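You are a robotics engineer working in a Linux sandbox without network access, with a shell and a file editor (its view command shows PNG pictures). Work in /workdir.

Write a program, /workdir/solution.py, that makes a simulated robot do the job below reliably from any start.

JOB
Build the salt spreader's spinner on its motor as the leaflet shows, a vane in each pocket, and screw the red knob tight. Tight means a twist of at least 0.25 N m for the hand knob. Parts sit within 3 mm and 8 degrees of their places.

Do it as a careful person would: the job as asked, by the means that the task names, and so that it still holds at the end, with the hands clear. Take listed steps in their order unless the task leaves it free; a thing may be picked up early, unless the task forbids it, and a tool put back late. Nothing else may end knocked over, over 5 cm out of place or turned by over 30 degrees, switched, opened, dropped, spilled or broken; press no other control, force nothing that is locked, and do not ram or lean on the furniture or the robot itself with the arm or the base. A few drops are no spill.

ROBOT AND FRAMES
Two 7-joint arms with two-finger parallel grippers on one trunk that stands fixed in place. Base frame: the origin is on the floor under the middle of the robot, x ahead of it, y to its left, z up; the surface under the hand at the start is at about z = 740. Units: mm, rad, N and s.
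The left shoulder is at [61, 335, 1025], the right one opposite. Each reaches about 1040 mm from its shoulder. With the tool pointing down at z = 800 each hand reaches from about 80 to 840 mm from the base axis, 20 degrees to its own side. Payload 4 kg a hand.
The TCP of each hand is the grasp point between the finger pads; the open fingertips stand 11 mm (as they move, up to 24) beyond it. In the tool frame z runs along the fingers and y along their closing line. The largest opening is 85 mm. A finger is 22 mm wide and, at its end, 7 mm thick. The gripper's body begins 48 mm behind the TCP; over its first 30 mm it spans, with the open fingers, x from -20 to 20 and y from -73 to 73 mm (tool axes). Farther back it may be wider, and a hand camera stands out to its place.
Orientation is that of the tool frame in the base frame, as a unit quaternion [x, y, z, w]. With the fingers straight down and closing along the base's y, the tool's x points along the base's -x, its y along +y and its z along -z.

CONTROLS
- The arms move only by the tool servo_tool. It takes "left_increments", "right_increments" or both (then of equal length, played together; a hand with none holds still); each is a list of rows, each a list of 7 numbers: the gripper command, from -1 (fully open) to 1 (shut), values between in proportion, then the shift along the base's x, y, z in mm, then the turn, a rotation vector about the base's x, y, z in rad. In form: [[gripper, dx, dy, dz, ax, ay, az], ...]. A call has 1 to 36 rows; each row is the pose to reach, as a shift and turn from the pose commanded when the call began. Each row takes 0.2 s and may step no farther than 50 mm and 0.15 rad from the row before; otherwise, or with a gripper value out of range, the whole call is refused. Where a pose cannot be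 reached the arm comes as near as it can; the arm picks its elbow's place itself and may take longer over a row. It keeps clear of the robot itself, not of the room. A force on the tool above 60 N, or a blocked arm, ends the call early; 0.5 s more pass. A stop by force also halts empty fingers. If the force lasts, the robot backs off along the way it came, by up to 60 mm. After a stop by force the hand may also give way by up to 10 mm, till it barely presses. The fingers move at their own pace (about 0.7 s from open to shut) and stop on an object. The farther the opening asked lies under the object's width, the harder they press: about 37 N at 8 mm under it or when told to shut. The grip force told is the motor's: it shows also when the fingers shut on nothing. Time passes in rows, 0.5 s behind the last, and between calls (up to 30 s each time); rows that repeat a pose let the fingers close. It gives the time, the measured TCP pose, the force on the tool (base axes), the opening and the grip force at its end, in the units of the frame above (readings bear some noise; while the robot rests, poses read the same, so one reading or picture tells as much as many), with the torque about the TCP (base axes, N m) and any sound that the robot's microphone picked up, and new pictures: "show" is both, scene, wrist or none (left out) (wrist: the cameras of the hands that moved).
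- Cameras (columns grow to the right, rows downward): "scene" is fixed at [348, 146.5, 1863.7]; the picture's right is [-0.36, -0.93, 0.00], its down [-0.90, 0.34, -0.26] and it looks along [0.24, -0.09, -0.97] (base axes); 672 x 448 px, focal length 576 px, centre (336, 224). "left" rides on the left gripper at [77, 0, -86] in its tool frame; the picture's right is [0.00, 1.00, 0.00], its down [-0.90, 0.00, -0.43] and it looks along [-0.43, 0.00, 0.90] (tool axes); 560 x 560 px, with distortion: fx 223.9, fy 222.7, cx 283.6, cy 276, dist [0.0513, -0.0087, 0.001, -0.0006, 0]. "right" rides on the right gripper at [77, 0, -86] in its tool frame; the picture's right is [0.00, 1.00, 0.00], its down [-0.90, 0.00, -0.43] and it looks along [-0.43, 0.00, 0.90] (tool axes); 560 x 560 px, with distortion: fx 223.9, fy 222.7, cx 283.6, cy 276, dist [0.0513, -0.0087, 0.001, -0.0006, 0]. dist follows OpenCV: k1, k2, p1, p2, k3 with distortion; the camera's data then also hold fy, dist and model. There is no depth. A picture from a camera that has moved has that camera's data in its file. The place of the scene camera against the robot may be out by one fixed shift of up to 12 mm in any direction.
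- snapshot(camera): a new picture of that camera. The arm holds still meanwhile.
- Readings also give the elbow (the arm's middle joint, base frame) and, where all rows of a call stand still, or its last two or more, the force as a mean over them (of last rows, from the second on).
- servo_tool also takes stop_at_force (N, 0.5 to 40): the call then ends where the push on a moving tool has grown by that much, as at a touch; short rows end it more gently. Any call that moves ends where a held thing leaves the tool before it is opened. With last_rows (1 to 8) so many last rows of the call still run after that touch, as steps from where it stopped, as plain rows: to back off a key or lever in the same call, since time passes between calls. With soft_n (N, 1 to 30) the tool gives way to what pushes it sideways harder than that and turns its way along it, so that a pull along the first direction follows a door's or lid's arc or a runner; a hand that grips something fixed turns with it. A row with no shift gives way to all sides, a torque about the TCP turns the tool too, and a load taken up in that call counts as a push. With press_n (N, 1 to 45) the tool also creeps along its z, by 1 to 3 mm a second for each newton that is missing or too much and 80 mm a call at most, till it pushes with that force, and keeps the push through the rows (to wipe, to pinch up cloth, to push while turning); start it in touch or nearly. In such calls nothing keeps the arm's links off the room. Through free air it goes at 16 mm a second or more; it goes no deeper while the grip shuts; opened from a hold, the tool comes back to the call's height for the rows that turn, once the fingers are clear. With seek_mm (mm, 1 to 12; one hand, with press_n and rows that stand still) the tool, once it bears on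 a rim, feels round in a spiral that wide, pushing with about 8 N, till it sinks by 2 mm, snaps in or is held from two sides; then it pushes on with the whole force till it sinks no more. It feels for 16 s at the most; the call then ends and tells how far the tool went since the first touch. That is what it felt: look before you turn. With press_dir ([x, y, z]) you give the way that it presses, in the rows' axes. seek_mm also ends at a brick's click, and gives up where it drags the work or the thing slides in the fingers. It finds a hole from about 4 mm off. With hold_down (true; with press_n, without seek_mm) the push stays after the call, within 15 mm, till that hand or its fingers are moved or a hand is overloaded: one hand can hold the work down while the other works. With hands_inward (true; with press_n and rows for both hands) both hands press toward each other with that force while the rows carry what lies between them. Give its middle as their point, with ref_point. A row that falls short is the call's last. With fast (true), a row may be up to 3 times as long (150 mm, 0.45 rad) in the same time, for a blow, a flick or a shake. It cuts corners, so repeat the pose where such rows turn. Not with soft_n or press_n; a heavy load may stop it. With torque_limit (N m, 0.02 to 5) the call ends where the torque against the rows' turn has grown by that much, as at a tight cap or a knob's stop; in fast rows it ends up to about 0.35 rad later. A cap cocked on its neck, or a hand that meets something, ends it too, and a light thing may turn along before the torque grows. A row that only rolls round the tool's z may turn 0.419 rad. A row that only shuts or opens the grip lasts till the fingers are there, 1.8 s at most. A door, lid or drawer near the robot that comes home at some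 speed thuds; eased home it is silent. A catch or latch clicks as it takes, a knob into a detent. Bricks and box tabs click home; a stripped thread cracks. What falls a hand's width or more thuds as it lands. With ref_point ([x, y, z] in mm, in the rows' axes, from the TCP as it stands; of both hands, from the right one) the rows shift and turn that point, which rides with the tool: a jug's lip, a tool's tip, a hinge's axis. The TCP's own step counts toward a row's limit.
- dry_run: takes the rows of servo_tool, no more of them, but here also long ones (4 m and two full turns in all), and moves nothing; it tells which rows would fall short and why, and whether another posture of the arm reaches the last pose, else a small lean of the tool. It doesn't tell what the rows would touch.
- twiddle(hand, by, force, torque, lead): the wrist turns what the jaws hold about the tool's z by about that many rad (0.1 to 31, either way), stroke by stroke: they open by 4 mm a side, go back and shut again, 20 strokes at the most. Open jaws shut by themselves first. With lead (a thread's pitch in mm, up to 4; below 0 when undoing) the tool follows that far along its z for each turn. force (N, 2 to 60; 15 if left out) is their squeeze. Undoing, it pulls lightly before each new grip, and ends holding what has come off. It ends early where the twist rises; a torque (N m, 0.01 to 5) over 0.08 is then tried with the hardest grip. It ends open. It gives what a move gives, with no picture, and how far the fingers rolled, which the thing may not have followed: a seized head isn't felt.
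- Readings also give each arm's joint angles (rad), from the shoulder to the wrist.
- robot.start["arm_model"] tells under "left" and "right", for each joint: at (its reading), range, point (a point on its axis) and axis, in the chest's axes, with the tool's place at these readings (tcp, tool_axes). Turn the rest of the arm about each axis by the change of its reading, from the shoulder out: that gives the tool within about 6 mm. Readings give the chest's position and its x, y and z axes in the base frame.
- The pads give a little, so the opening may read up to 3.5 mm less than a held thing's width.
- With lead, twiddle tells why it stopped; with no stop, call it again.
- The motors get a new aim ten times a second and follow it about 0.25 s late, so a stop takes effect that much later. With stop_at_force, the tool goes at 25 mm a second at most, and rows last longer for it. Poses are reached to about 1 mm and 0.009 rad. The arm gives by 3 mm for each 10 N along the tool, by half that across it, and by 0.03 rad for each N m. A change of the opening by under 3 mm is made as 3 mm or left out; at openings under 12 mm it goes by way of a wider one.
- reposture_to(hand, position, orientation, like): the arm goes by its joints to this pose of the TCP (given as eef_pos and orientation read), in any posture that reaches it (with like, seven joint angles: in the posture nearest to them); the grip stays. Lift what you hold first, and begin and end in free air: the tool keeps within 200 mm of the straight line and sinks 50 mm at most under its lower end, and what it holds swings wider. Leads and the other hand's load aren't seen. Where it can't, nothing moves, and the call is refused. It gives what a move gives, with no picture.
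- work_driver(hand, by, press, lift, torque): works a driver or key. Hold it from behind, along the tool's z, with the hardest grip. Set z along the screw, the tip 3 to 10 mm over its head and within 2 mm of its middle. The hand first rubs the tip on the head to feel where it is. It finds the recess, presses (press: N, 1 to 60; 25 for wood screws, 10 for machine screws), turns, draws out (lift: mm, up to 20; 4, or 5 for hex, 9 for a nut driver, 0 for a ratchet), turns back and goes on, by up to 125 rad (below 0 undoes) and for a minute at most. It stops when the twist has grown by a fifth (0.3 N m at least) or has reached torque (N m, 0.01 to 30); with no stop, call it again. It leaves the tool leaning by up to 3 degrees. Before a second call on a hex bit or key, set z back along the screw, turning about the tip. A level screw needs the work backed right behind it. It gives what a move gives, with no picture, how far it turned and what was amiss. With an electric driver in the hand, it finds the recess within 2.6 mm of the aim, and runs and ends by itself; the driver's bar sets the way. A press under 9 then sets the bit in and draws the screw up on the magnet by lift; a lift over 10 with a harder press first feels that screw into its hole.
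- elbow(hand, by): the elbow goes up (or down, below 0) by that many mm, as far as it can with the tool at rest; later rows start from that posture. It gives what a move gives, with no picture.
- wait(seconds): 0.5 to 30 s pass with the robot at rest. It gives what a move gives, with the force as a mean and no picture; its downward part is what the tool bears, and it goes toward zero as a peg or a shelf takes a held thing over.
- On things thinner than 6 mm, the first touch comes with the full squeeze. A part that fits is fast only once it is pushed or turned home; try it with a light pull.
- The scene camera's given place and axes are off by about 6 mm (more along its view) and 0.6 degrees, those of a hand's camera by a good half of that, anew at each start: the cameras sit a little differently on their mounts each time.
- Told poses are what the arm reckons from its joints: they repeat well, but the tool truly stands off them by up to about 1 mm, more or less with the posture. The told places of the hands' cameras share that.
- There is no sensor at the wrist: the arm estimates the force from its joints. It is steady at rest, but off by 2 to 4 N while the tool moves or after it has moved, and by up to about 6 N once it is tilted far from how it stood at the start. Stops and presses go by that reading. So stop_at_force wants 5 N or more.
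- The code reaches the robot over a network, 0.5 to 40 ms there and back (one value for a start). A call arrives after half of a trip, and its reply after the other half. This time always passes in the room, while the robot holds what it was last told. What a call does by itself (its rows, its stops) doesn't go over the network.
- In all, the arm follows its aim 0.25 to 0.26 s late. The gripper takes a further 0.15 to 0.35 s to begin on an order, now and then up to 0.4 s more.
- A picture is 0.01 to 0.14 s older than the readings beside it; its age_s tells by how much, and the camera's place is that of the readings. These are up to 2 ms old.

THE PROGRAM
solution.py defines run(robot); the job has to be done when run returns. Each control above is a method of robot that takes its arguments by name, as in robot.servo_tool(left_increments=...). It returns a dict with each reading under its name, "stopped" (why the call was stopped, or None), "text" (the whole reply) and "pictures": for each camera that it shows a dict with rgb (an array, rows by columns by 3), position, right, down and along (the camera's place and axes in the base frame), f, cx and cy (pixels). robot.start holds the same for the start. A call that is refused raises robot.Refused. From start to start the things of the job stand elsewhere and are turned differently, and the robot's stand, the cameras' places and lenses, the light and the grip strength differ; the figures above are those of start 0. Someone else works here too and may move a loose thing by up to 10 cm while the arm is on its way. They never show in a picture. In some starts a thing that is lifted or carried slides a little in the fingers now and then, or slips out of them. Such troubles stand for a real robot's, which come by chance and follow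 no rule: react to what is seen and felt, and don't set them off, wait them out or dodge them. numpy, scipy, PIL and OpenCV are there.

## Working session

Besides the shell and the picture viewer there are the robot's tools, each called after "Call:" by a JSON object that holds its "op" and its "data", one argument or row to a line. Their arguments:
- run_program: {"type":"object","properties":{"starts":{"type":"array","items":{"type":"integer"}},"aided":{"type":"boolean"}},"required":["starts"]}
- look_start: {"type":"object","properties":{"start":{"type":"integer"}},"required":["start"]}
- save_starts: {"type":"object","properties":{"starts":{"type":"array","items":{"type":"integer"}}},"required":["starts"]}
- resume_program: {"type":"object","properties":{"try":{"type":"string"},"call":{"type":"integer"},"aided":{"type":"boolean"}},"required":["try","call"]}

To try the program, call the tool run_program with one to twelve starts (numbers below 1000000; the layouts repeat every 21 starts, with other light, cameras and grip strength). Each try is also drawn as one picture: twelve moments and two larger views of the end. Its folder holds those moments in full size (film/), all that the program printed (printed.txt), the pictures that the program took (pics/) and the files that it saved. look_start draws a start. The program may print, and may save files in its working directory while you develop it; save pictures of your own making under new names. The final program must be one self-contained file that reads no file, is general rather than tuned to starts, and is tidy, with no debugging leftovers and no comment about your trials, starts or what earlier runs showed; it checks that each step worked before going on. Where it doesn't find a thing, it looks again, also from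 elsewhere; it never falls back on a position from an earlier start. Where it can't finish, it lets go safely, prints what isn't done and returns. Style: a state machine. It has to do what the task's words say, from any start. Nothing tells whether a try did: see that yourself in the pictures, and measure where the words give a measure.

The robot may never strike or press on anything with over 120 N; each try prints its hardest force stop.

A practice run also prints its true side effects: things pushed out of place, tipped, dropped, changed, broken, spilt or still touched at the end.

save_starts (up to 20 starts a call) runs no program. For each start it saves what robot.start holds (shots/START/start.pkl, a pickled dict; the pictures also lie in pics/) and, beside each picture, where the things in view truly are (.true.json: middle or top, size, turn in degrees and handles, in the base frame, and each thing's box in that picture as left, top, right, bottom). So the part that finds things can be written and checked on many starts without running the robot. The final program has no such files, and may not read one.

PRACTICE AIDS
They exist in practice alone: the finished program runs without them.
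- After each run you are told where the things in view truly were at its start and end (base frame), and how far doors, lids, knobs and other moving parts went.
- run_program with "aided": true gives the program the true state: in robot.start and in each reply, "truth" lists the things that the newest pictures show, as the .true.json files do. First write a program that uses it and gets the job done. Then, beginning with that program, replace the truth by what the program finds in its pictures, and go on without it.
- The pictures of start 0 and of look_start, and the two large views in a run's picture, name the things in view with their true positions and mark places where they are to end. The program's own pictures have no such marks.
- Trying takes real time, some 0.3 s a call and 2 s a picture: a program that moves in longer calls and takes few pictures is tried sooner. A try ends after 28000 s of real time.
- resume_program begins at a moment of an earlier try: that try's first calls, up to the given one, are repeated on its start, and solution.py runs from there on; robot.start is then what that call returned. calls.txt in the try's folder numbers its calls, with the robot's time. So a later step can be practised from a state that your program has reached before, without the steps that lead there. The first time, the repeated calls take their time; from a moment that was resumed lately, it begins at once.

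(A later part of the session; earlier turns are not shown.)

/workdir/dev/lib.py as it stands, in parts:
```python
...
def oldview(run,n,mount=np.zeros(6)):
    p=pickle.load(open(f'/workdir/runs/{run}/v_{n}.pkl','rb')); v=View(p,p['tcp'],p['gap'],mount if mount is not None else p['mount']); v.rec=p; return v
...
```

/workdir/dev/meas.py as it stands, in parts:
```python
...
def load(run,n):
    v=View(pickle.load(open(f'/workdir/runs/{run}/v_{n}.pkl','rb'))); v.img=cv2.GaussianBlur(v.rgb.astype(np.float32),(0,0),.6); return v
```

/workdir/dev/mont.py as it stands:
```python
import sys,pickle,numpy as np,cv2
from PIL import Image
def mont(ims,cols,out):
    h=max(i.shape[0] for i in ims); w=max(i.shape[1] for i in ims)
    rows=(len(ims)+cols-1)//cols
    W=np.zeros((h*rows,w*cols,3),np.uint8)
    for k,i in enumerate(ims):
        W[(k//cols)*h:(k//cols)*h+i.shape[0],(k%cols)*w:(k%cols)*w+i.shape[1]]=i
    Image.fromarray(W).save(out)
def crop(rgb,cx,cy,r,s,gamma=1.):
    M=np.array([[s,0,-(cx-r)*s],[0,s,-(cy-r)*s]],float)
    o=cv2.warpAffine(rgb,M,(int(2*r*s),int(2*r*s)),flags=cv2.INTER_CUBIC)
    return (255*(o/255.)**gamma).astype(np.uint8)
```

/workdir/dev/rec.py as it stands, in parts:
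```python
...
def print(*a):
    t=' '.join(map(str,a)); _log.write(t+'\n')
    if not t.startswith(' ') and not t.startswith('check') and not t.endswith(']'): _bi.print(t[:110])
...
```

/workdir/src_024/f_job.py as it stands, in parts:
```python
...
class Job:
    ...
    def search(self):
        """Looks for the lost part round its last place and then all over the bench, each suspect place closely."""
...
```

Call:
{"op": "run_program", "data": {
  "starts": [105,106,107,108,109,110,111,112,113,114,115,116]
}}

```text
start 105: the program ran to its end; ended at 851 s after 355 calls; force stops 0; side effects: none; picture: runs/024_start105/film.png
truly, at the start (base frame, mm): shaft seal middle [540.0, -212.0, 745.0], turned -90.0 degrees; drive hub middle [450.0, -138.0, 750.0], turned -112.0 degrees; spinner disc middle [619.0, 302.0, 752.0], turned -44.0 degrees; spinner vane middle [722.0, -110.0, 754.0], turned 28.0 degrees; spinner vane middle [769.0, -190.0, 754.0], turned -25.0 degrees; spinner vane middle [646.0, -241.0, 754.0], turned 20.0 degrees; spinner vane middle [716.0, -359.0, 754.0], turned 0.0 degrees; clamp cone middle [505.0, -331.0, 757.0], turned -76.0 degrees; salt agitator middle [629.0, -92.0, 749.0], turned -54.0 degrees; thrust washer middle [766.0, -266.0, 744.0], turned -81.0 degrees; hand knob middle [459.0, 15.0, 755.0], turned -121.0 degrees
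truly, at the end (base frame, mm): spinner disc middle [660.0, 0.0, 827.0], turned 0.0 degrees; spinner vane middle [717.0, 1.0, 832.0], turned 0.0 degrees; spinner vane middle [605.0, 0.0, 832.0], turned 0.0 degrees; spinner vane middle [660.0, 56.0, 832.0], turned 90.0 degrees; spinner vane middle [661.0, -56.0, 832.0], turned 90.0 degrees; clamp cone middle [660.0, 0.0, 841.0], turned -92.0 degrees; salt agitator middle [660.0, 0.0, 867.0], turned 2.0 degrees; thrust washer middle [660.0, 0.0, 880.0], turned -81.0 degrees; hand knob middle [660.0, 0.0, 899.0], turned 125.0 degrees
GRASP: the right hand did not get through: stopped in row 6 (right hand): the held thing left the tool; the co
found vane [ 716. -359.  754.] t2 s0.83.
GRASP: the right hand did not get through: stopped in row 6 (right hand): the held thing left the tool; the co
found agitator [ 629. -336.  750.] t1 s0.76.
The spinner is built and its knob is tight.

start 106: the program ran to its end; ended at 782 s after 318 calls; force stops 0; side effects: none; picture: runs/024_start106/film.png
truly, at the start (base frame, mm): shaft seal middle [587.0, -216.0, 745.0], turned -75.0 degrees; drive hub middle [464.0, -206.0, 750.0], turned -112.0 degrees; spinner disc middle [550.0, 256.0, 752.0], turned -90.0 degrees; spinner vane middle [553.0, -76.0, 754.0], turned -6.0 degrees; spinner vane middle [622.0, -163.0, 754.0], turned 1.0 degrees; spinner vane middle [700.0, -241.0, 754.0], turned 20.0 degrees; spinner vane middle [596.0, -327.0, 754.0], turned -8.0 degrees; clamp cone middle [440.0, -290.0, 757.0], turned -78.0 degrees; salt agitator middle [753.0, -153.0, 749.0], turned -66.0 degrees; thrust washer middle [825.0, -244.0, 744.0], turned -86.0 degrees; hand knob middle [473.0, 47.0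, 755.0], turned -67.0 degrees
truly, at the end (base frame, mm): spinner disc middle [660.0, 0.0, 827.0], turned -89.0 degrees; spinner vane middle [661.0, -56.0, 832.0], turned 92.0 degrees; spinner vane middle [659.0, 57.0, 832.0], turned 91.0 degrees; spinner vane middle [716.0, 2.0, 832.0], turned 1.0 degrees; spinner vane middle [604.0, -1.0, 832.0], turned 1.0 degrees; clamp cone middle [660.0, 0.0, 841.0], turned -138.0 degrees; salt agitator middle [660.0, 0.0, 867.0], turned -92.0 degrees; thrust washer middle [659.0, -1.0, 880.0], turned -62.0 degrees; hand knob middle [660.0, 0.0, 899.0], turned -102.0 degrees
GRASP: the right hand did not get through: stopped in row 6 (right hand): the held thing left the tool; the co
found hub [ 458. -206.  750.] t0 s0.96.
The washer is not where it was.
The spinner is built and its knob is tight.

start 107: the program ran to its end; ended at 900 s after 358 calls; force stops 0; side effects: none; picture: runs/024_start107/film.png
truly, at the start (base frame, mm): shaft seal middle [566.0, -213.0, 745.0], turned -76.0 degrees; drive hub middle [450.0, -115.0, 750.0], turned -51.0 degrees; spinner disc middle [624.0, 315.0, 752.0], turned -57.0 degrees; spinner vane middle [711.0, -89.0, 754.0], turned 30.0 degrees; spinner vane middle [648.0, -217.0, 754.0], turned -21.0 degrees; spinner vane middle [749.0, -137.0, 754.0], turned 4.0 degrees; spinner vane middle [601.0, -332.0, 754.0], turned 19.0 degrees; clamp cone middle [489.0, -300.0, 757.0], turned -67.0 degrees; salt agitator middle [764.0, -227.0, 749.0], turned -48.0 degrees; thrust washer middle [877.0, -272.0, 744.0], turned -94.0 degrees; hand knob middle [581.0, -1.0, 755.0], turned -91.0 degrees
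truly, at the end (base frame, mm): spinner disc middle [660.0, 0.0, 827.0], turned 0.0 degrees; spinner vane middle [659.0, -56.0, 832.0], turned 89.0 degrees; spinner vane middle [604.0, 1.0, 832.0], turned 0.0 degrees; spinner vane middle [716.0, 0.0, 832.0], turned 0.0 degrees; spinner vane middle [661.0, 56.0, 832.0], turned 90.0 degrees; clamp cone middle [661.0, 0.0, 841.0], turned -97.0 degrees; salt agitator middle [660.0, -1.0, 867.0], turned 0.0 degrees; thrust washer middle [661.0, 0.0, 880.0], turned -63.0 degrees; hand knob middle [660.0, 0.0, 899.0], turned 147.0 degrees
SET_CAMERAS: the right hand did not get through: out of reach
CARRY: the left hand did not get through: stopped in row 7 (left hand): the held thing left the tool; the comm
found disc [634. 226. 752.] t0 s0.91.
The spinner is built and its knob is tight.

start 108: the program ran to its end; ended at 723 s after 282 calls; force stops 0; side effects: none; picture: runs/024_start108/film.png
truly, at the start (base frame, mm): shaft seal middle [573.0, -167.0, 745.0], turned -98.0 degrees; drive hub middle [426.0, -163.0, 750.0], turned -50.0 degrees; spinner disc middle [596.0, 310.0, 752.0], turned -61.0 degrees; spinner vane middle [676.0, -139.0, 754.0], turned -15.0 degrees; spinner vane middle [666.0, -202.0, 754.0], turned -6.0 degrees; spinner vane middle [744.0, -244.0, 754.0], turned 1.0 degrees; spinner vane middle [646.0, -297.0, 754.0], turned -12.0 degrees; clamp cone middle [532.0, -246.0, 757.0], turned -116.0 degrees; salt agitator middle [761.0, -150.0, 749.0], turned -81.0 degrees; thrust washer middle [735.0, -349.0, 744.0], turned -115.0 degrees; hand knob middle [494.0, 71.0, 755.0], turned -100.0 degrees
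truly, at the end (base frame, mm): spinner disc middle [660.0, 0.0, 827.0], turned -91.0 degrees; spinner vane middle [659.0, -56.0, 832.0], turned 89.0 degrees; spinner vane middle [605.0, 1.0, 832.0], turned -1.0 degrees; spinner vane middle [716.0, -1.0, 832.0], turned -1.0 degrees; spinner vane middle [661.0, 56.0, 832.0], turned 89.0 degrees; clamp cone middle [661.0, 0.0, 841.0], turned -131.0 degrees; salt agitator middle [660.0, 0.0, 867.0], turned -92.0 degrees; thrust washer middle [661.0, 0.0, 880.0], turned -118.0 degrees; hand knob middle [660.0, 0.0, 899.0], turned 122.0 degrees
The spinner is built and its knob is tight.

start 109: the program ran to its end; ended at 768 s after 303 calls; force stops 0; side effects: none; picture: runs/024_start109/film.png
truly, at the start (base frame, mm): shaft seal middle [476.0, -28.0, 745.0], turned -119.0 degrees; drive hub middle [561.0, -227.0, 750.0], turned -65.0 degrees; spinner disc middle [579.0, 303.0, 752.0], turned -70.0 degrees; spinner vane middle [564.0, -38.0, 754.0], turned -1.0 degrees; spinner vane middle [772.0, -241.0, 754.0], turned -18.0 degrees; spinner vane middle [659.0, -184.0, 754.0], turned 28.0 degrees; spinner vane middle [593.0, -288.0, 754.0], turned -3.0 degrees; clamp cone middle [556.0, -370.0, 757.0], turned -59.0 degrees; salt agitator middle [652.0, -88.0, 749.0], turned -94.0 degrees; thrust washer middle [693.0, -273.0, 744.0], turned -85.0 degrees; hand knob middle [545.0, 97.0, 755.0], turned -54.0 degrees
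truly, at the end (base frame, mm): spinner disc middle [660.0, 0.0, 827.0], turned -90.0 degrees; spinner vane middle [661.0, -56.0, 832.0], turned 90.0 degrees; spinner vane middle [605.0, 0.0, 832.0], turned 0.0 degrees; spinner vane middle [716.0, 0.0, 832.0], turned 0.0 degrees; spinner vane middle [660.0, 57.0, 832.0], turned 90.0 degrees; clamp cone middle [661.0, 0.0, 841.0], turned -59.0 degrees; salt agitator middle [660.0, 0.0, 867.0], turned -92.0 degrees; thrust washer middle [661.0, -1.0, 880.0], turned -86.0 degrees; hand knob middle [660.0, 0.0, 899.0], turned -128.0 degrees
The hub is not where it was.
The hub is not where it was.
The spinner is built and its knob is tight.

start 110: the program ran to its end; ended at 830 s after 330 calls; force stops 0; side effects: none; picture: runs/024_start110/film.png
truly, at the start (base frame, mm): shaft seal middle [477.0, -95.0, 745.0], turned -90.0 degrees; drive hub middle [462.0, -212.0, 750.0], turned -58.0 degrees; spinner disc middle [589.0, 273.0, 752.0], turned -95.0 degrees; spinner vane middle [548.0, -40.0, 754.0], turned 20.0 degrees; spinner vane middle [767.0, -242.0, 754.0], turned 20.0 degrees; spinner vane middle [617.0, -279.0, 754.0], turned 1.0 degrees; spinner vane middle [612.0, -219.0, 754.0], turned 13.0 degrees; clamp cone middle [607.0, -396.0, 757.0], turned -85.0 degrees; salt agitator middle [735.0, -137.0, 749.0], turned -82.0 degrees; thrust washer middle [849.0, -312.0, 744.0], turned -91.0 degrees; hand knob middle [509.0, 36.0, 755.0], turned -119.0 degrees
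truly, at the end (base frame, mm): spinner disc middle [660.0, 0.0, 827.0], turned -90.0 degrees; spinner vane middle [661.0, -56.0, 832.0], turned 90.0 degrees; spinner vane middle [716.0, 0.0, 832.0], turned 0.0 degrees; spinner vane middle [605.0, 0.0, 832.0], turned 0.0 degrees; spinner vane middle [661.0, 56.0, 832.0], turned 90.0 degrees; clamp cone middle [660.0, 0.0, 841.0], turned -85.0 degrees; salt agitator middle [660.0, 0.0, 867.0], turned 2.0 degrees; thrust washer middle [661.0, 0.0, 880.0], turned -76.0 degrees; hand knob middle [660.0, 0.0, 899.0], turned 152.0 degrees
GRASP: the agitator is not between the fingers
found agitator [754. -75. 749.] t2 s0.81.
The spinner is built and its knob is tight.

start 111: the program ran to its end; ended at 715 s after 281 calls; force stops 0; side effects: none; picture: runs/024_start111/film.png
truly, at the start (base frame, mm): shaft seal middle [574.0, -155.0, 745.0], turned -71.0 degrees; drive hub middle [545.0, -248.0, 750.0], turned -76.0 degrees; spinner disc middle [588.0, 285.0, 752.0], turned -61.0 degrees; spinner vane middle [664.0, -126.0, 754.0], turned -22.0 degrees; spinner vane middle [652.0, -205.0, 754.0], turned 15.0 degrees; spinner vane middle [660.0, -277.0, 754.0], turned 6.0 degrees; spinner vane middle [599.0, -329.0, 754.0], turned 5.0 degrees; clamp cone middle [647.0, -404.0, 757.0], turned -100.0 degrees; salt agitator middle [763.0, -202.0, 749.0], turned -30.0 degrees; thrust washer middle [753.0, -333.0, 744.0], turned -104.0 degrees; hand knob middle [467.0, 46.0, 755.0], turned -89.0 degrees
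truly, at the end (base frame, mm): spinner disc middle [660.0, 0.0, 827.0], turned -90.0 degrees; spinner vane middle [661.0, -56.0, 832.0], turned -90.0 degrees; spinner vane middle [717.0, 0.0, 832.0], turned 0.0 degrees; spinner vane middle [660.0, 57.0, 832.0], turned 90.0 degrees; spinner vane middle [605.0, 0.0, 832.0], turned 0.0 degrees; clamp cone middle [661.0, -1.0, 841.0], turned -100.0 degrees; salt agitator middle [660.0, 0.0, 867.0], turned 2.0 degrees; thrust washer middle [661.0, -1.0, 880.0], turned -104.0 degrees; hand knob middle [660.0, 0.0, 899.0], turned -146.0 degrees
The spinner is built and its knob is tight.

start 112: the program ran to its end; ended at 787 s after 310 calls; force stops 0; side effects: none; picture: runs/024_start112/film.png
truly, at the start (base frame, mm): shaft seal middle [488.0, -116.0, 745.0], turned -80.0 degrees; drive hub middle [471.0, -225.0, 750.0], turned -81.0 degrees; spinner disc middle [613.0, 285.0, 752.0], turned -55.0 degrees; spinner vane middle [780.0, -135.0, 754.0], turned -19.0 degrees; spinner vane middle [742.0, -247.0, 754.0], turned 19.0 degrees; spinner vane middle [584.0, -276.0, 754.0], turned -13.0 degrees; spinner vane middle [633.0, -190.0, 754.0], turned 32.0 degrees; clamp cone middle [672.0, -398.0, 757.0], turned -87.0 degrees; salt agitator middle [659.0, -100.0, 749.0], turned -68.0 degrees; thrust washer middle [728.0, -306.0, 744.0], turned -96.0 degrees; hand knob middle [496.0, 94.0, 755.0], turned -124.0 degrees
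truly, at the end (base frame, mm): spinner disc middle [660.0, 0.0, 827.0], turned -90.0 degrees; spinner vane middle [660.0, -56.0, 832.0], turned 90.0 degrees; spinner vane middle [661.0, 56.0, 832.0], turned 90.0 degrees; spinner vane middle [605.0, 0.0, 832.0], turned 0.0 degrees; spinner vane middle [717.0, 0.0, 832.0], turned 0.0 degrees; clamp cone middle [661.0, 0.0, 841.0], turned -87.0 degrees; salt agitator middle [660.0, -1.0, 867.0], turned -2.0 degrees; thrust washer middle [661.0, 0.0, 880.0], turned -97.0 degrees; hand knob middle [660.0, 0.0, 899.0], turned 158.0 degrees
GRASP: no room to take the agitator this way
found agitator [ 659. -100.  749.] t0 s0.80.
The spinner is built and its knob is tight.

start 113: the program ran to its end; ended at 941 s after 394 calls; force stops 0; side effects: none; picture: runs/024_start113/film.png
truly, at the start (base frame, mm): shaft seal middle [493.0, -64.0, 745.0], turned -91.0 degrees; drive hub middle [430.0, -189.0, 750.0], turned -82.0 degrees; spinner disc middle [588.0, 264.0, 752.0], turned -88.0 degrees; spinner vane middle [619.0, -100.0, 754.0], turned -32.0 degrees; spinner vane middle [744.0, -170.0, 754.0], turned 15.0 degrees; spinner vane middle [569.0, -217.0, 754.0], turned 15.0 degrees; spinner vane middle [749.0, -362.0, 754.0], turned 12.0 degrees; clamp cone middle [519.0, -319.0, 757.0], turned -77.0 degrees; salt agitator middle [727.0, -88.0, 749.0], turned -57.0 degrees; thrust washer middle [669.0, -179.0, 744.0], turned -60.0 degrees; hand knob middle [604.0, 75.0, 755.0], turned -87.0 degrees
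truly, at the end (base frame, mm): spinner disc middle [660.0, 0.0, 827.0], turned -90.0 degrees; spinner vane middle [605.0, 0.0, 832.0], turned 0.0 degrees; spinner vane middle [661.0, 57.0, 832.0], turned 90.0 degrees; spinner vane middle [717.0, 0.0, 832.0], turned 0.0 degrees; spinner vane middle [661.0, -56.0, 832.0], turned 90.0 degrees; clamp cone middle [660.0, 0.0, 841.0], turned -93.0 degrees; salt agitator middle [660.0, 0.0, 867.0], turned 2.0 degrees; thrust washer middle [660.0, 0.0, 880.0], turned -15.0 degrees; hand knob middle [660.0, 0.0, 899.0], turned 63.0 degrees
GRASP: no room to take the agitator this way
found agitator [727. -88. 749.] t0 s0.75.
GRASP: the vane is not between the fingers
found vane [ 715. -435.  753.] t0 s0.66.
CARRY: the right hand did not get through: stopped in row 5 (right hand): the held thing left the tool; the co
found vane [ 708. -374.  753.] t3 s0.62.
The spinner is built and its knob is tight.

start 114: the program ran to its end; ended at 766 s after 311 calls; force stops 0; side effects: none; picture: runs/024_start114/film.png
truly, at the start (base frame, mm): shaft seal middle [478.0, -100.0, 745.0], turned -67.0 degrees; drive hub middle [492.0, -241.0, 750.0], turned -109.0 degrees; spinner disc middle [577.0, 293.0, 752.0], turned -85.0 degrees; spinner vane middle [737.0, -146.0, 754.0], turned -2.0 degrees; spinner vane middle [619.0, -231.0, 754.0], turned 6.0 degrees; spinner vane middle [639.0, -131.0, 754.0], turned 3.0 degrees; spinner vane middle [631.0, -355.0, 754.0], turned -16.0 degrees; clamp cone middle [411.0, -277.0, 757.0], turned -91.0 degrees; salt agitator middle [750.0, -224.0, 749.0], turned -60.0 degrees; thrust washer middle [809.0, -309.0, 744.0], turned -87.0 degrees; hand knob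 middle [566.0, 12.0, 755.0], turned -74.0 degrees
truly, at the end (base frame, mm): spinner disc middle [660.0, 0.0, 827.0], turned -89.0 degrees; spinner vane middle [716.0, 1.0, 832.0], turned 1.0 degrees; spinner vane middle [660.0, 56.0, 832.0], turned 91.0 degrees; spinner vane middle [661.0, -56.0, 832.0], turned 91.0 degrees; spinner vane middle [604.0, 0.0, 832.0], turned 1.0 degrees; clamp cone middle [661.0, 0.0, 841.0], turned -151.0 degrees; salt agitator middle [660.0, 0.0, 867.0], turned -93.0 degrees; thrust washer middle [660.0, 0.0, 880.0], turned -87.0 degrees; hand knob middle [660.0, 0.0, 899.0], turned 56.0 degrees
The spinner is built and its knob is tight.

start 115: the program ran to its end; ended at 863 s after 364 calls; force stops 0; side effects: none; picture: runs/024_start115/film.png
truly, at the start (base frame, mm): shaft seal middle [500.0, -36.0, 745.0], turned -75.0 degrees; drive hub middle [465.0, -159.0, 750.0], turned -107.0 degrees; spinner disc middle [600.0, 260.0, 752.0], turned -89.0 degrees; spinner vane middle [709.0, -89.0, 754.0], turned -11.0 degrees; spinner vane middle [649.0, -145.0, 754.0], turned -35.0 degrees; spinner vane middle [647.0, -256.0, 754.0], turned 12.0 degrees; spinner vane middle [647.0, -344.0, 754.0], turned 25.0 degrees; clamp cone middle [552.0, -243.0, 757.0], turned -114.0 degrees; salt agitator middle [753.0, -219.0, 749.0], turned -48.0 degrees; thrust washer middle [730.0, -327.0, 744.0], turned -86.0 degrees; hand knob middle [537.0, 37.0, 755.0], turned -110.0 degrees
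truly, at the end (base frame, mm): spinner disc middle [660.0, 0.0, 827.0], turned -90.0 degrees; spinner vane middle [661.0, -56.0, 832.0], turned 90.0 degrees; spinner vane middle [605.0, 0.0, 832.0], turned 180.0 degrees; spinner vane middle [661.0, 56.0, 832.0], turned 90.0 degrees; spinner vane middle [717.0, 0.0, 832.0], turned 0.0 degrees; clamp cone middle [661.0, 0.0, 841.0], turned -129.0 degrees; salt agitator middle [660.0, 0.0, 867.0], turned -88.0 degrees; thrust washer middle [661.0, 0.0, 880.0], turned -88.0 degrees; hand knob middle [660.0, 0.0, 899.0], turned 149.0 degrees
GRASP: the right hand did not get through: stopped in row 4 (right hand): the held thing left the tool; the co
found hub [ 465. -160.  750.] t0 s0.90.
SET_DOWN: the vane is not in the fingers
found vane [ 636. -352.  745.] t102 s0.72.
found vane [ 620. -381.  754.] t1 s0.71.
The spinner is built and its knob is tight.

start 116: the program ran to its end; ended at 969 s after 391 calls; force stops 0; side effects: none; picture: runs/024_start116/film.png
truly, at the start (base frame, mm): shaft seal middle [542.0, -121.0, 745.0], turned -82.0 degrees; drive hub middle [438.0, -189.0, 750.0], turned -108.0 degrees; spinner disc middle [616.0, 285.0, 752.0], turned -48.0 degrees; spinner vane middle [672.0, -99.0, 754.0], turned 10.0 degrees; spinner vane middle [569.0, -215.0, 754.0], turned 3.0 degrees; spinner vane middle [636.0, -274.0, 754.0], turned -15.0 degrees; spinner vane middle [646.0, -333.0, 754.0], turned -26.0 degrees; clamp cone middle [533.0, -321.0, 757.0], turned -120.0 degrees; salt agitator middle [750.0, -211.0, 749.0], turned -36.0 degrees; thrust washer middle [858.0, -224.0, 744.0], turned -100.0 degrees; hand knob middle [639.0, 94.0, 755.0], turned -92.0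 degrees
truly, at the end (base frame, mm): spinner disc middle [660.0, 0.0, 827.0], turned -90.0 degrees; spinner vane middle [660.0, -57.0, 832.0], turned 90.0 degrees; spinner vane middle [715.0, 0.0, 832.0], turned 0.0 degrees; spinner vane middle [660.0, 55.0, 832.0], turned 90.0 degrees; spinner vane middle [604.0, -1.0, 832.0], turned 0.0 degrees; clamp cone middle [661.0, 0.0, 841.0], turned -135.0 degrees; salt agitator middle [660.0, 0.0, 867.0], turned 0.0 degrees; thrust washer middle [660.0, -1.0, 880.0], turned -131.0 degrees; hand knob middle [660.0, 0.0, 899.0], turned 119.0 degrees
The disc is not where it was.
CHECK: the vane does not sit
found vane [724.  -2. 835.] t7 s0.78.
found vane [619. 382. 755.] t2 s0.71.
The spinner is built and its knob is tight.
```

```bash
cd /workdir/runs; for r in 024_*; do echo -n "$r "; grep -B1 "torque_limit" $r/log.txt | sed -E 's/.* gap=([0-9.]+) sq=([0-9.]+) tq=([-0-9.]+) j=\[[^]]*\] *(.*)/gap \1 tq \3 \4/' | cut -c1-100 | tr '\n' '|' | sed "s/{'torque_limit': 0.5} stopped in//; s/(\(right\|left\) hand)//"; echo -n " twiddles $(grep -c '^    twiddle' $r/log.txt)"; echo; done; echo; grep -B7 "^SET_CAMERAS: " 024_start107/log.txt | cut -c1-330; echo; grep -B22 "^SET_DOWN: " 024_start115/log.txt | cut -c1-200
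```

```text
024_start105 gap 41.7 tq 0.02 |gap 41.7 tq -0.3  row 2 : the torque grew by the amount a| twiddles 3
024_start106 gap 41.6 tq 0.22 |gap 41.2 tq 0.41 {'torque_limit': 0.5} |--|gap 41.2 tq -0.1 |gap 40.7 tq -0.34  row 2 : the torque grew by the amount | twiddles 4
024_start107 gap 41.6 tq 0.0 |gap 41.6 tq -0.25  row 3 : the torque grew by the amount | twiddles 3
024_start108 gap 41.7 tq 0.26 |gap 41.7 tq -0.25  row 3 : the torque grew by the amount | twiddles 3
024_start109 gap 41.5 tq -0.05 |gap 41.2 tq -0.14  row 2 : the torque grew by the amount | twiddles 3
024_start110 gap 41.6 tq -0.14 |gap 41.6 tq -0.35  row 2 : the torque grew by the amount | twiddles 3
024_start111 gap 41.3 tq -0.44 |gap 41.3 tq -0.8  row 2 : the torque grew by the amount a| twiddles 3
024_start112 gap 41.1 tq 0.15 |gap 41.1 tq -0.45  row 3 : the torque grew by the amount | twiddles 3
024_start113 gap 41.6 tq -0.17 |gap 41.6 tq -0.68  row 2 : the torque grew by the amount | twiddles 3
024_start114 gap 41.5 tq 0.13 |gap 41.2 tq 0.26 {'torque_limit': 0.5} |--|gap 40.9 tq -0.05 |gap 41.5 tq -0.24  row 3 : the torque grew by the amount | twiddles 4
024_start115 gap 40.9 tq -0.2 |gap 41.2 tq -0.67  row 3 : the torque grew by the amount | twiddles 3
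024_start116 gap 41.6 tq 0.33 |gap 41.2 tq -0.26  row 2 : the torque grew by the amount | twiddles 3

   vane [ 751.78 -138.61  740.  ] -176 0.85 False
   vane [712.58 -89.62 740.  ] -149 0.83 False
   vane [ 649.33 -219.2   740.  ] 159 0.86 False
   vane [ 600.51 -335.37  740.  ] -163 0.82 False
   cone [ 488.5  -302.07  740.  ] 0 0.97 False
   hub [ 449.02 -115.12  740.  ] 38 1.0 False
  cpu 8.0
SET_CAMERAS: the right hand did not get through: out of reach

    look 52
    r t=354 n=15 [602.3 -29.9 910.6] h=-1.57 l=-0.30 err=[-0.85 -0.05 -0.73] F=[-0.2  0.4 -0.6] gap=24.1 sq=0.2 tq=0.0 j=[ 0.68 -0.8   1.25 -1.51]  
    look 53
check vane 3 [-0.72  0.6  -1.24 -0.66  0.74  1.56] 0.947733918128655
CHOOSE @194 [vane 4]
  plan right vane [707.43 -93.75 740.  ] h=1.38 l=1.20 cost=5.9 w=47.4 away=[-15.52 -82.44  32.61] spot=[ 620. -380.  740.]
APPROACH @194 [vane 4]
    r t=356 n=2 [602.3 -29.8 910.7] h=-1.58 l=-0.30 err=[-0.85  0.05 -0.63] F=[ 0.4  1.5 -1.3] gap=61.3 sq=0.0 tq=-0.06 j=[ 0.68 -0.8   1.25 -1.52]  
    r t=362 n=25 [ 682.4 -175.5  910.6] h=1.16 l=1.09 err=[-1.01 -0.29 -0.1 ] F=[-1.3 -0.3  0.6] gap=61.3 sq=0.0 tq=-0.03 j=[-0.8   0.49  0.51  1.05]  
    r t=364 n=7 [ 689.1 -187.   797.3] h=1.38 l=1.20 err=[-0.8  -0.16 -0.67] F=[0.1 1.6 1.3] gap=61.3 sq=0.1 tq=-0.13 j=[-0.73  0.43  0.87  1.51]  
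    look 54
GRASP @198 [vane 4]
    r t=365 n=4 [ 693.9 -156.9  786.8] h=1.39 l=1.20 err=[-0.42  0.49 -1.39] F=[-0.1  1.1  0.9] gap=61.3 sq=0.0 tq=0.0 j=[-0.68  0.44  0.82  1.5 ]  
    r t=368 n=14 [705.  -99.1 764.5] h=1.39 l=1.20 err=[-0.18  0.58 -0.86] F=[-0.3  0.9  0.4] gap=61.3 sq=0.0 tq=-0.11 j=[-0.57  0.47  0.76  1.49] {'stop_at_force': 10} 
    look 55
    r t=370 n=2 [705.  -99.1 764.5] h=1.39 l=1.20 err=[-0.18  0.58 -0.86] F=[-0.3  0.9  0.4] gap=48.7 sq=21.9 tq=-0.09 j=[-0.57  0.47  0.76  1.49]  
    r t=373 n=9 [ 689.3 -182.3  797.7] h=1.39 l=1.20 err=[-0.4   0.1  -0.25] F=[-0.1  1.6  0.9] gap=48.7 sq=22.0 tq=0.01 j=[-0.72  0.44  0.87  1.5 ]  
CARRY @203 [vane 4]
    r t=376 n=14 [ 614.9 -388.3  819. ] h=1.05 l=1.20 err=[-0.08  0.39 -0.53] F=[-0.3  0.2  0.6] gap=48.7 sq=22.1 tq=-0.08 j=[-1.27  0.46  0.73  1.44]  
SET_DOWN @204 [vane 4]
    r t=377 n=2 [ 614.6 -388.4  803.5] h=1.05 l=1.20 err=[-0.38  0.29 -1.03] F=[0.  0.3 1.1] gap=48.7 sq=21.6 tq=-0.04 j=[-1.26  0.47  0.73  1.46]  
    r t=378 n=11 [ 614.1 -388.   784.3] h=1.05 l=1.20 err=[-0.88  0.69 20.27] F=[-1.   1.9  0.9] gap=28.0 sq=1.9 tq=-0.2 j=[-1.26  0.48  0.73  1.49] {'stop_at_force': 8} stopped in row 5 (right hand):
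SET_DOWN: the vane is not in the fingers
```

```bash
cd /workdir/runs; grep -B6 "not where it was" 024_start109/log.txt | cut -c1-170; echo; grep -B15 "^CHECK: " 024_start116/log.txt | cut -c1-215; grep -h "^check" 024_*/log.txt | python -c "
import sys,re,numpy as np,collections
D=collections.defaultdict(list)
for l in sys.stdin:
    k=l.split()[1]; v=np.array(re.search(r'\[(.*)\]',l).group(1).split(),float).reshape(-1,3); s=float(l.split()[-1])
    if abs(v).max()<12: D[k].append((abs(v[:,:2]).max(),v[:,2].max(),s))
for k,a in D.items(): a=np.array(a); print(k,len(a),'xy max',np.sort(a[:,0])[-2:],'z',a[:,1].min(),np.sort(a[:,1])[-2:],'score min',np.sort(a[:,2])[:2].round(2))
"
```

```text
CHOOSE @47 [hub]
  plan right hub [ 562.11 -227.52  740.  ] h=1.31 l=0.58 cost=0.1 w=52 away=[ 0.  0. 55.] spot=None
APPROACH @47 [hub]
    r t=101 n=2 [667.2 -30.4 870.5] h=-1.30 l=-0.30 err=[-0.4  -0.2   0.08] F=[0.4 0.9 0.2] gap=65.1 sq=0.0 tq=-0.15 j=[ 0.51 -0.81  1.45 -1.36]  
    r t=108 n=29 [ 560.5 -233.   821. ] h=1.31 l=0.58 err=[-0.08  0.22  0.24] F=[ 0.4 -0.1 -0.2] gap=65.1 sq=0.1 tq=-0.01 j=[-0.41 -0.54  0.59  1.88]  
    look 18
The hub is not where it was.
CHOOSE @50 [hub]
  plan right hub [ 557.39 -182.13  740.  ] h=1.31 l=0.58 cost=0.1 w=52 away=[ 0.  0. 55.] spot=None
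APPROACH @50 [hub]
    r t=110 n=3 [ 555.8 -188.   821.2] h=1.31 l=0.58 err=[-0.06 -0.17  0.44] F=[-0.4 -0.7  0. ] gap=65.1 sq=0.1 tq=-0.07 j=[-0.32 -0.59  0.53  1.85]  
    look 19
The hub is not where it was.

    r t=266 n=3 [715.5   0.8 868.7] h=0.03 l=0.20 err=[-0.39  0.33  0.18] F=[ 0.8 -0.3  2.5] gap=12.0 sq=30.3 tq=0.05 j=[ 0.69 -0.54  1.27 -0.27] {'stop_at_force': 8} 
    r t=269 n=10 [716.3   1.3 861.4] h=0.03 l=0.20 err=[0.41 0.83 4.88] F=[ 0.1 -0.1  8. ] gap=12.0 sq=30.7 tq=0.08 j=[ 0.69 -0.54  1.26 -0.26] {'stop_at_force': 8} 
    r t=270 n=3 [716.3   1.2 861.3] h=0.03 l=0.20 err=[0.41 0.73 5.78] F=[1.2 0.5 9. ] gap=12.0 sq=31.1 tq=0.03 j=[ 0.69 -0.54  1.25 -0.26] {'stop_at_force': 14} 
    r t=273 n=17 [709.    0.8 862.1] h=0.03 l=0.22 err=[ 8.7  -0.02  0.8 ] F=[2.6 1.2 1.8] gap=12.0 sq=30.7 tq=-0.12 j=[ 0.72 -0.53  1.18 -0.25] {'press_n': 7, 'press_dir': [0, 0, -1], 'stop_at_force': 12} stopped i
    r t=276 n=9 [715.    1.8 861.6] h=0.03 l=0.22 err=[-1.3  0.6 -0.5] F=[-0.9  0.8  7.1] gap=12.0 sq=30.9 tq=-0.14 j=[ 0.7  -0.53  1.21 -0.26] {'press_n': 7, 'press_dir': [0, 0, -1]} 
    r t=280 n=17 [730.8   2.7 861. ] h=0.03 l=0.21 err=[-0.2   0.52 -0.6 ] F=[-2.7 -1.2  7.6] gap=12.0 sq=30.1 tq=-0.02 j=[ 0.66 -0.53  1.28 -0.29] {'press_n': 7, 'press_dir': [0, 0, -1], 'stop_at_force': 12} 
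    r t=283 n=16 [719.5  -1.3 857.3] h=0.03 l=0.23 err=[ 3.2 -2.5 -3.7] F=[ 3.  -0.7  5.9] gap=12.0 sq=30.4 tq=-0.22 j=[ 0.7  -0.52  1.2  -0.27] {'press_n': 7, 'press_dir': [0, 0, -1]} 
CHECK @141 [vane 1]
    r t=285 n=2 [719.4  -1.4 857.5] h=0.02 l=0.23 err=[-0.1 -0.1  0.2] F=[1.2 0.3 2.4] gap=24.8 sq=0.1 tq=-0.1 j=[ 0.7  -0.52  1.2  -0.27]  
    r t=287 n=5 [717.1  -0.2 899.9] h=0.02 l=0.22 err=[-2.3  1.2 -2.6] F=[ 0.3  0.3 -1.5] gap=24.8 sq=0.1 tq=-0.26 j=[ 0.69 -0.5   1.3  -0.29]  
    r t=288 n=2 [719.5  -1.5 902. ] h=0.03 l=0.23 err=[ 0.1 -0.1 -0.5] F=[-0.7 -1.   1.5] gap=24.8 sq=0.0 tq=-0.13 j=[ 0.69 -0.5   1.29 -0.28]  
    look 38
    r t=292 n=22 [709.  -57.5 943.5] h=-1.83 l=-0.30 err=[ 0.93 -0.21 -0.26] F=[ 0.1 -0.9  2.8] gap=24.8 sq=0.1 tq=-0.2 j=[ 0.5  -0.83  1.44 -1.85]  
    look 39
check vane 1 [-0.39  0.97  0.62 -0.51  0.82  4.59] 0.6707920792079207
CHECK: the vane does not sit
seal 12 xy max [0.89 0.89] z -1.27 [0.2  0.51] score min [0.77 0.86]
hub 12 xy max [0.91 0.96] z -1.37 [0.31 0.61] score min [0.9  0.91]
disc 12 xy max [0.62 0.64] z -0.36 [0.18 0.31] score min [0.88 0.88]
vane 50 xy max [1.46 8.28] z -2.4 [4.59 5.6 ] score min [0.67 0.78]
cone 12 xy max [1.12 1.14] z -0.61 [0.78 0.79] score min [0.78 0.79]
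agitator 12 xy max [0.83 0.91] z -1.29 [0.49 0.89] score min [0.67 0.7 ]
washer 12 xy max [0.82 0.99] z -1.2 [0.43 0.53] score min [0.81 0.82]
knob 12 xy max [0.77 0.9 ] z -0.6 [0.23 0.53] score min [0.72 0.75]
```

```bash
cd /workdir/runs; grep -h "^    twiddle" 024_start106/log.txt 024_start114/log.txt | cut -c78-260; grep -n "out of reach" -B3 024_start107/log.txt | head -5| cut -c1-380; grep -h "^check vane" 024_*/log.txt 017_*/log.txt| python -c "
import sys,re,numpy as np
a=[np.array(re.search(r'\[(.*)\]',l).group(1).split(),float).reshape(-1,3) for l in sys.stdin]
a=[v for v in a if abs(v).max()<12]
print(np.sort([v[:,2].max() for v in a])[-14:], np.sort([np.ptp(v[:,2]) for v in a])[-14:].round(1))
"; cd ../dev; python - <<'P'
from lib import *
ims=[oldview('024_start109',f'{n:03d}',None).rgb for n in (18,19,20)]
mont([cv2.resize(i,(400,400)) for i in ims],3,'/workdir/pics/a.png')
P
grep -A3 "not where it was" ../runs/024_start109/log.txt | tail -3 | cut -c1-120
```

```text
.5} None ['left_eef_pos: [660.0, -0.6, 921.6]', 'left_wrist_torque: [0.02, 0.27, 0.12]', 'fingers rolled: 15.01', 'strokes: 6']
.5} None ['left_eef_pos: [660.4, -0.8, 912.5]', 'left_wrist_torque: [-0.15, 0.05, -0.05]', 'fingers rolled: 12.566', 'strokes: 5']
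.5} the twist at the wrist rose to the torque asked for ['left_eef_pos: [659.9, -0.5, 912.8]', 'left_wrist_torque: [0.13, 0.23, 0.07]', 'fingers rolled: 10.542', 'strokes: 6']
.5} the twist at the wrist rose to the torque asked for ['left_eef_pos: [658.9, 0.7, 914.7]', 'left_wrist_torque: [-0.22, 0.17, 0.02]', 'fingers rolled: 0.017', 'strokes: 2']
.5} None ['left_eef_pos: [658.5, -0.4, 922.4]', 'left_wrist_torque: [0.1, -0.48, 0.14]', 'fingers rolled: 13.439', 'strokes: 5']
.5} None ['left_eef_pos: [659.4, -0.1, 916.2]', 'left_wrist_torque: [0.31, -0.21, -0.01]', 'fingers rolled: 12.566', 'strokes: 5']
.5} the twist at the wrist rose to the torque asked for ['left_eef_pos: [659.8, -0.6, 915.9]', 'left_wrist_torque: [-0.33, -0.21, 0.01]', 'fingers rolled: 11.886', 'strokes: 6']
.5} the twist at the wrist rose to the torque asked for ['left_eef_pos: [659.9, -0.3, 917.0]', 'left_wrist_torque: [0.23, -0.22, 0.11]', 'fingers rolled: 0.017', 'strokes: 2']
12-    l t=15 n=4 [648.8   0.3 981.9] h=0.00 l=0.30 err=[-0.05  0.69 -0.52] F=[-1.3 -1.9 -0.4] gap=85.1 sq=0.0 tq=0.21 j=[ 0.75 -0.13  1.15 -0.47]  
13-    look 5
14-    l t=27 n=21 [ 369.7  400.3 1010.1] h=-2.40 l=0.10 err=[-0.3  0.3  0.1] F=[-1.9 -0.5  3.5] gap=85.1 sq=0.1 tq=0.14 j=[-0.35 -0.04  1.25  2.68]  
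15:    r t=31 n=13 [551.9 -50.  977.5] h=2.92 l=-0.24 err=[-31.79 -60.62   4.64] F=[-2.1  1.5  1.3] gap=85.1 sq=0.2 tq=-0.09 j=[ 1.19 -1.45  1.92 -3.06]  right hand out of reach, approached as far as the arm can: row 11 (row 11: joint 7 at its end (1 is at the shoulder); short by 30.0 mm and 0.035 rad)
--
[0.89 0.89 1.04 1.06 1.12 1.13 1.27 1.55 1.56 1.75 1.81 2.26 4.59 5.6 ] [1.6 1.8 1.8 1.9 2.2 2.2 2.3 2.4 2.8 3.1 3.2 4.  4.7 7.8]
CHOOSE @52 [hub]
  plan right hub [ 554.46 -141.26  740.  ] h=1.31 l=0.58 cost=0.1 w=52 away=[ 0.  0. 55.] spot=None
APPROACH @52 [hub]
```

View /workdir/pics/a.png

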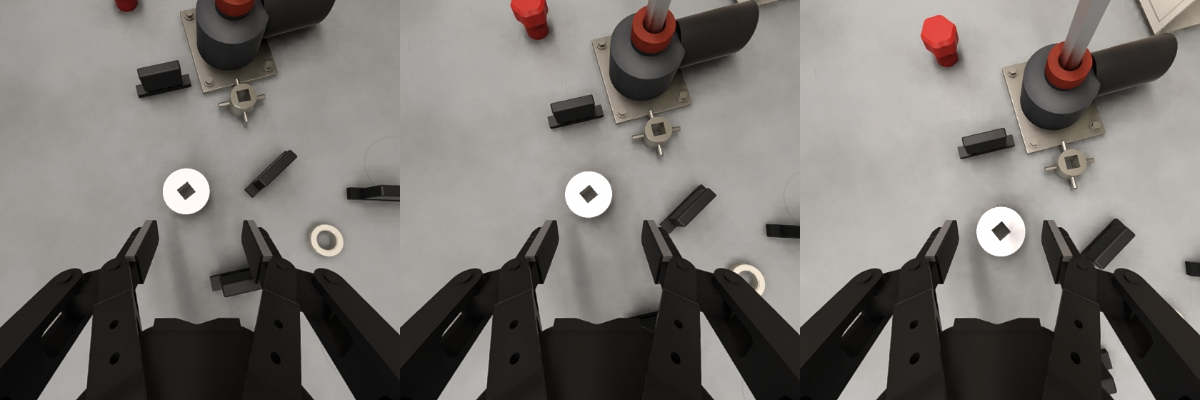

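```bash
cd /workdir/runs; head -4 024_start107/calls.txt; sed -n '1,4p;15,22p' 024_start107/log.txt | cut -c1-190; for r in 024_*; do grep -m1 "^    r t=" $r/log.txt | sed -E 's/.*(h=[^ ]*).*(j=\[[^]]*\]).*/\1 \2/' | tr '\n' ' '; done; echo; cd ../dev; python - <<'P'
from lib import *
for s in range(20):
    S=pickle.load(open(f'/workdir/shots/{s}/start.pkl','rb')); print(s,np.array(S['right_joint angles']).round(1),np.array(S['left_joint angles']).round(1),np.array(S['right_orientation']).round(2))
P
```

```text
1 2.9 s servo_tool
2 5.0 s servo_tool
3 5.1 s snapshot
4 8.3 s servo_tool
FIND_MOTOR @0 [seal]
SET_CAMERAS @0 [seal]
    r t=3 n=7 [ 370.  -399.8 1009.8] h=2.40 l=0.10 err=[ 0.   0.2 -0.2] F=[ 0.3 -1.   1.8] gap=85.1 sq=0.0 tq=-0.06 j=[ 0.86 -0.54  1.48 -2.89]  
    l t=5 n=7 [583.7 -11.5 972. ] h=-3.00 l=-0.30 err=[-0.4  -0.19  0.4 ] F=[ 0.2 -0.7 -0.5] gap=85.1 sq=0.2 tq=0.16 j=[0.47 0.56 1.16 2.03]  
    r t=31 n=13 [551.9 -50.  977.5] h=2.92 l=-0.24 err=[-31.79 -60.62   4.64] F=[-2.1  1.5  1.3] gap=85.1 sq=0.2 tq=-0.09 j=[ 1.19 -1.45  1.92 -3.06]  right hand out of reach, approached as 
  mount right [-0.54  0.87  4.  ] [0.11 0.14 0.13] None
  mount left [-2.24  1.81 -1.38] [-0.13  0.24 -0.21] (array([660.32,  -0.3 , 741.26]), np.float64(-0.16))
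   motor [660.32  -0.3  741.26] 0 0.0 False
   leaflet [797.25 306.55 743.49] 0 0.89 False
   disc [623.62 315.35 740.  ] 33 0.92 False
   knob [580.55  -1.15 740.  ] 29 0.93 False
   seal [ 566.9  -214.83  740.  ] 0 0.98 False
h=0.37 j=[-0.46  0.03  0.56  0.03] h=0.36 j=[-0.43  0.02  0.6   0.01] h=2.40 j=[ 0.86 -0.54  1.48 -2.89] h=2.40 j=[-0.78  0.05  1.25  2.57] h=0.36 j=[-0.47  0.02  0.6   0.01] h=0.37 j=[-0.18 -0.01  0.61  0.04] h=2.40 j=[-1.24  0.3   1.3   2.27] h=2.40 j=[-0.8   0.05  1.25  2.57] h=2.40 j=[-1.25  0.32  1.31  2.25] h=2.40 j=[-1.13  0.18  1.27  2.41] h=2.40 j=[-1.2   0.25  1.28  2.33] h=2.40 j=[-1.11  0.18  1.27  2.42] 
0 [ 2.1 -0.5  1.3  1.6  0.5  1.7  2.4] [ 0.3  0.4 -0.4  1.2  0.1  1.6  2.5] [0. 1. 0. 0.]
1 [-0.9  0.6 -1.5  1.6  0.5  1.5  2.5] [ 0.   0.4 -0.7  1.4  0.2  1.4  2.4] [0. 1. 0. 0.]
2 [-0.5  0.3 -1.1  1.4  0.3  1.6  2.5] [ 0.   0.4 -0.7  1.4  0.2  1.5  2.5] [0. 1. 0. 0.]
3 [-0.5  0.3 -1.1  1.4  0.2  1.7  2.6] [ 0.3  0.4 -0.4  1.2  0.1  1.6  2.5] [0. 1. 0. 0.]
4 [-0.1  0.2 -0.6  1.3  0.1  1.7  2.6] [ 0.   0.3 -0.6  1.4  0.2  1.4  2.5] [0. 1. 0. 0.]
5 [-0.3  0.3 -1.   1.5  0.3  1.4  2.5] [ 0.3  0.1 -0.4  1.4  0.1  1.6  2.5] [ 0.  1.  0. -0.]
6 [ 2.1 -0.5  1.3  1.6  0.4  1.7  2.4] [ 0.3  0.4 -0.4  1.2  0.1  1.5  2.5] [0. 1. 0. 0.]
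7 [-0.6  0.5 -1.2  1.5  0.5  1.5  2.6] [ 0.1  0.3 -0.4  1.4  0.1  1.5  2.6] [0. 1. 0. 0.]
8 [-0.5  0.3 -1.2  1.4  0.3  1.6  2.5] [ 0.2  0.4 -0.5  1.3  0.2  1.5  2.5] [0. 1. 0. 0.]
9 [-0.7  0.6 -1.4  1.5  0.6  1.5  2.5] [ 0.1  0.3 -0.4  1.3  0.1  1.6  2.6] [0. 1. 0. 0.]
10 [-0.8  0.5 -1.4  1.5  0.5  1.6  2.5] [ 0.1  0.3 -0.5  1.3  0.1  1.6  2.6] [0. 1. 0. 0.]
11 [-0.6  0.6 -1.4  1.5  0.6  1.5  2.4] [-0.1  0.5 -0.7  1.4  0.3  1.4  2.6] [0. 1. 0. 0.]
12 [-0.5  0.5 -1.2  1.4  0.5  1.5  2.5] [ 0.2  0.4 -0.5  1.4  0.2  1.4  2.5] [0. 1. 0. 0.]
13 [-0.8  0.6 -1.5  1.5  0.6  1.6  2.5] [ 0.6  0.1 -0.1  1.4  0.   1.6  2.5] [0. 1. 0. 0.]
14 [-0.2  0.5 -0.8  1.4  0.3  1.4  2.6] [ 0.   0.2 -0.5  1.3  0.1  1.7  2.6] [0. 1. 0. 0.]
15 [-0.8  0.5 -1.4  1.4  0.5  1.6  2.5] [ 0.3  0.4 -0.4  1.3  0.1  1.5  2.5] [0. 1. 0. 0.]
16 [-0.7  0.6 -1.4  1.5  0.6  1.6  2.4] [ 0.3  0.4 -0.4  1.2  0.1  1.6  2.5] [0. 1. 0. 0.]
17 [-0.3  0.3 -1.   1.4  0.3  1.5  2.5] [ 0.6  0.2 -0.   1.3  0.   1.7  2.5] [0. 1. 0. 0.]
18 [-0.7  0.5 -1.4  1.4  0.5  1.6  2.5] [-0.2  0.5 -0.8  1.3  0.4  1.5  2.5] [0. 1. 0. 0.]
19 [-0.3  0.3 -1.   1.4  0.3  1.5  2.5] [ 0.7  0.2 -0.   1.3  0.   1.6  2.5] [0. 1. 0. 0.]
```

```bash
cd /workdir; ls; ls src dev; cat mk.sh; wc -l src/*.py
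```

```text
dev
mk.sh
pics
runs
shots
solution.py
src
src_013
src_024
start0
dev:
base.py
cam.py
cases.py
fitdims.py
h_data.py
h_drop.py
h_unscrew.py
kin.py
lib.py
m1.py
m2.py
m3.py
meas.py
mont.py
padfit.py
rec.py
resume.sh
t1.py
t10.py
t11.py
t12.py
t13.py
t14.py
t15.py
t16.py
t2.py
t3.py
t4.py
t5.py
t6.py
t7.py
t8.py
t9.py
tfind.py
tplan.py
tsearch.py
tshove.py
x1.py

src:
a_geometry.py
b_vision.py
c_finding.py
c_search.py
d_hand.py
e_planning.py
f_job.py
#!/bin/bash
cd /workdir; if [ "$1" = final ]; then cat src/[a-y]_*.py > solution.py; else cat src/[a-y]_*.py dev/rec.py "$@" > solution.py; fi; python -c "import ast;ast.parse(open('/workdir/solution.py').read())"
   305 src/a_geometry.py
   318 src/b_vision.py
   156 src/c_finding.py
   173 src/c_search.py
   193 src/d_hand.py
   395 src/e_planning.py
   551 src/f_job.py
  2091 total
```

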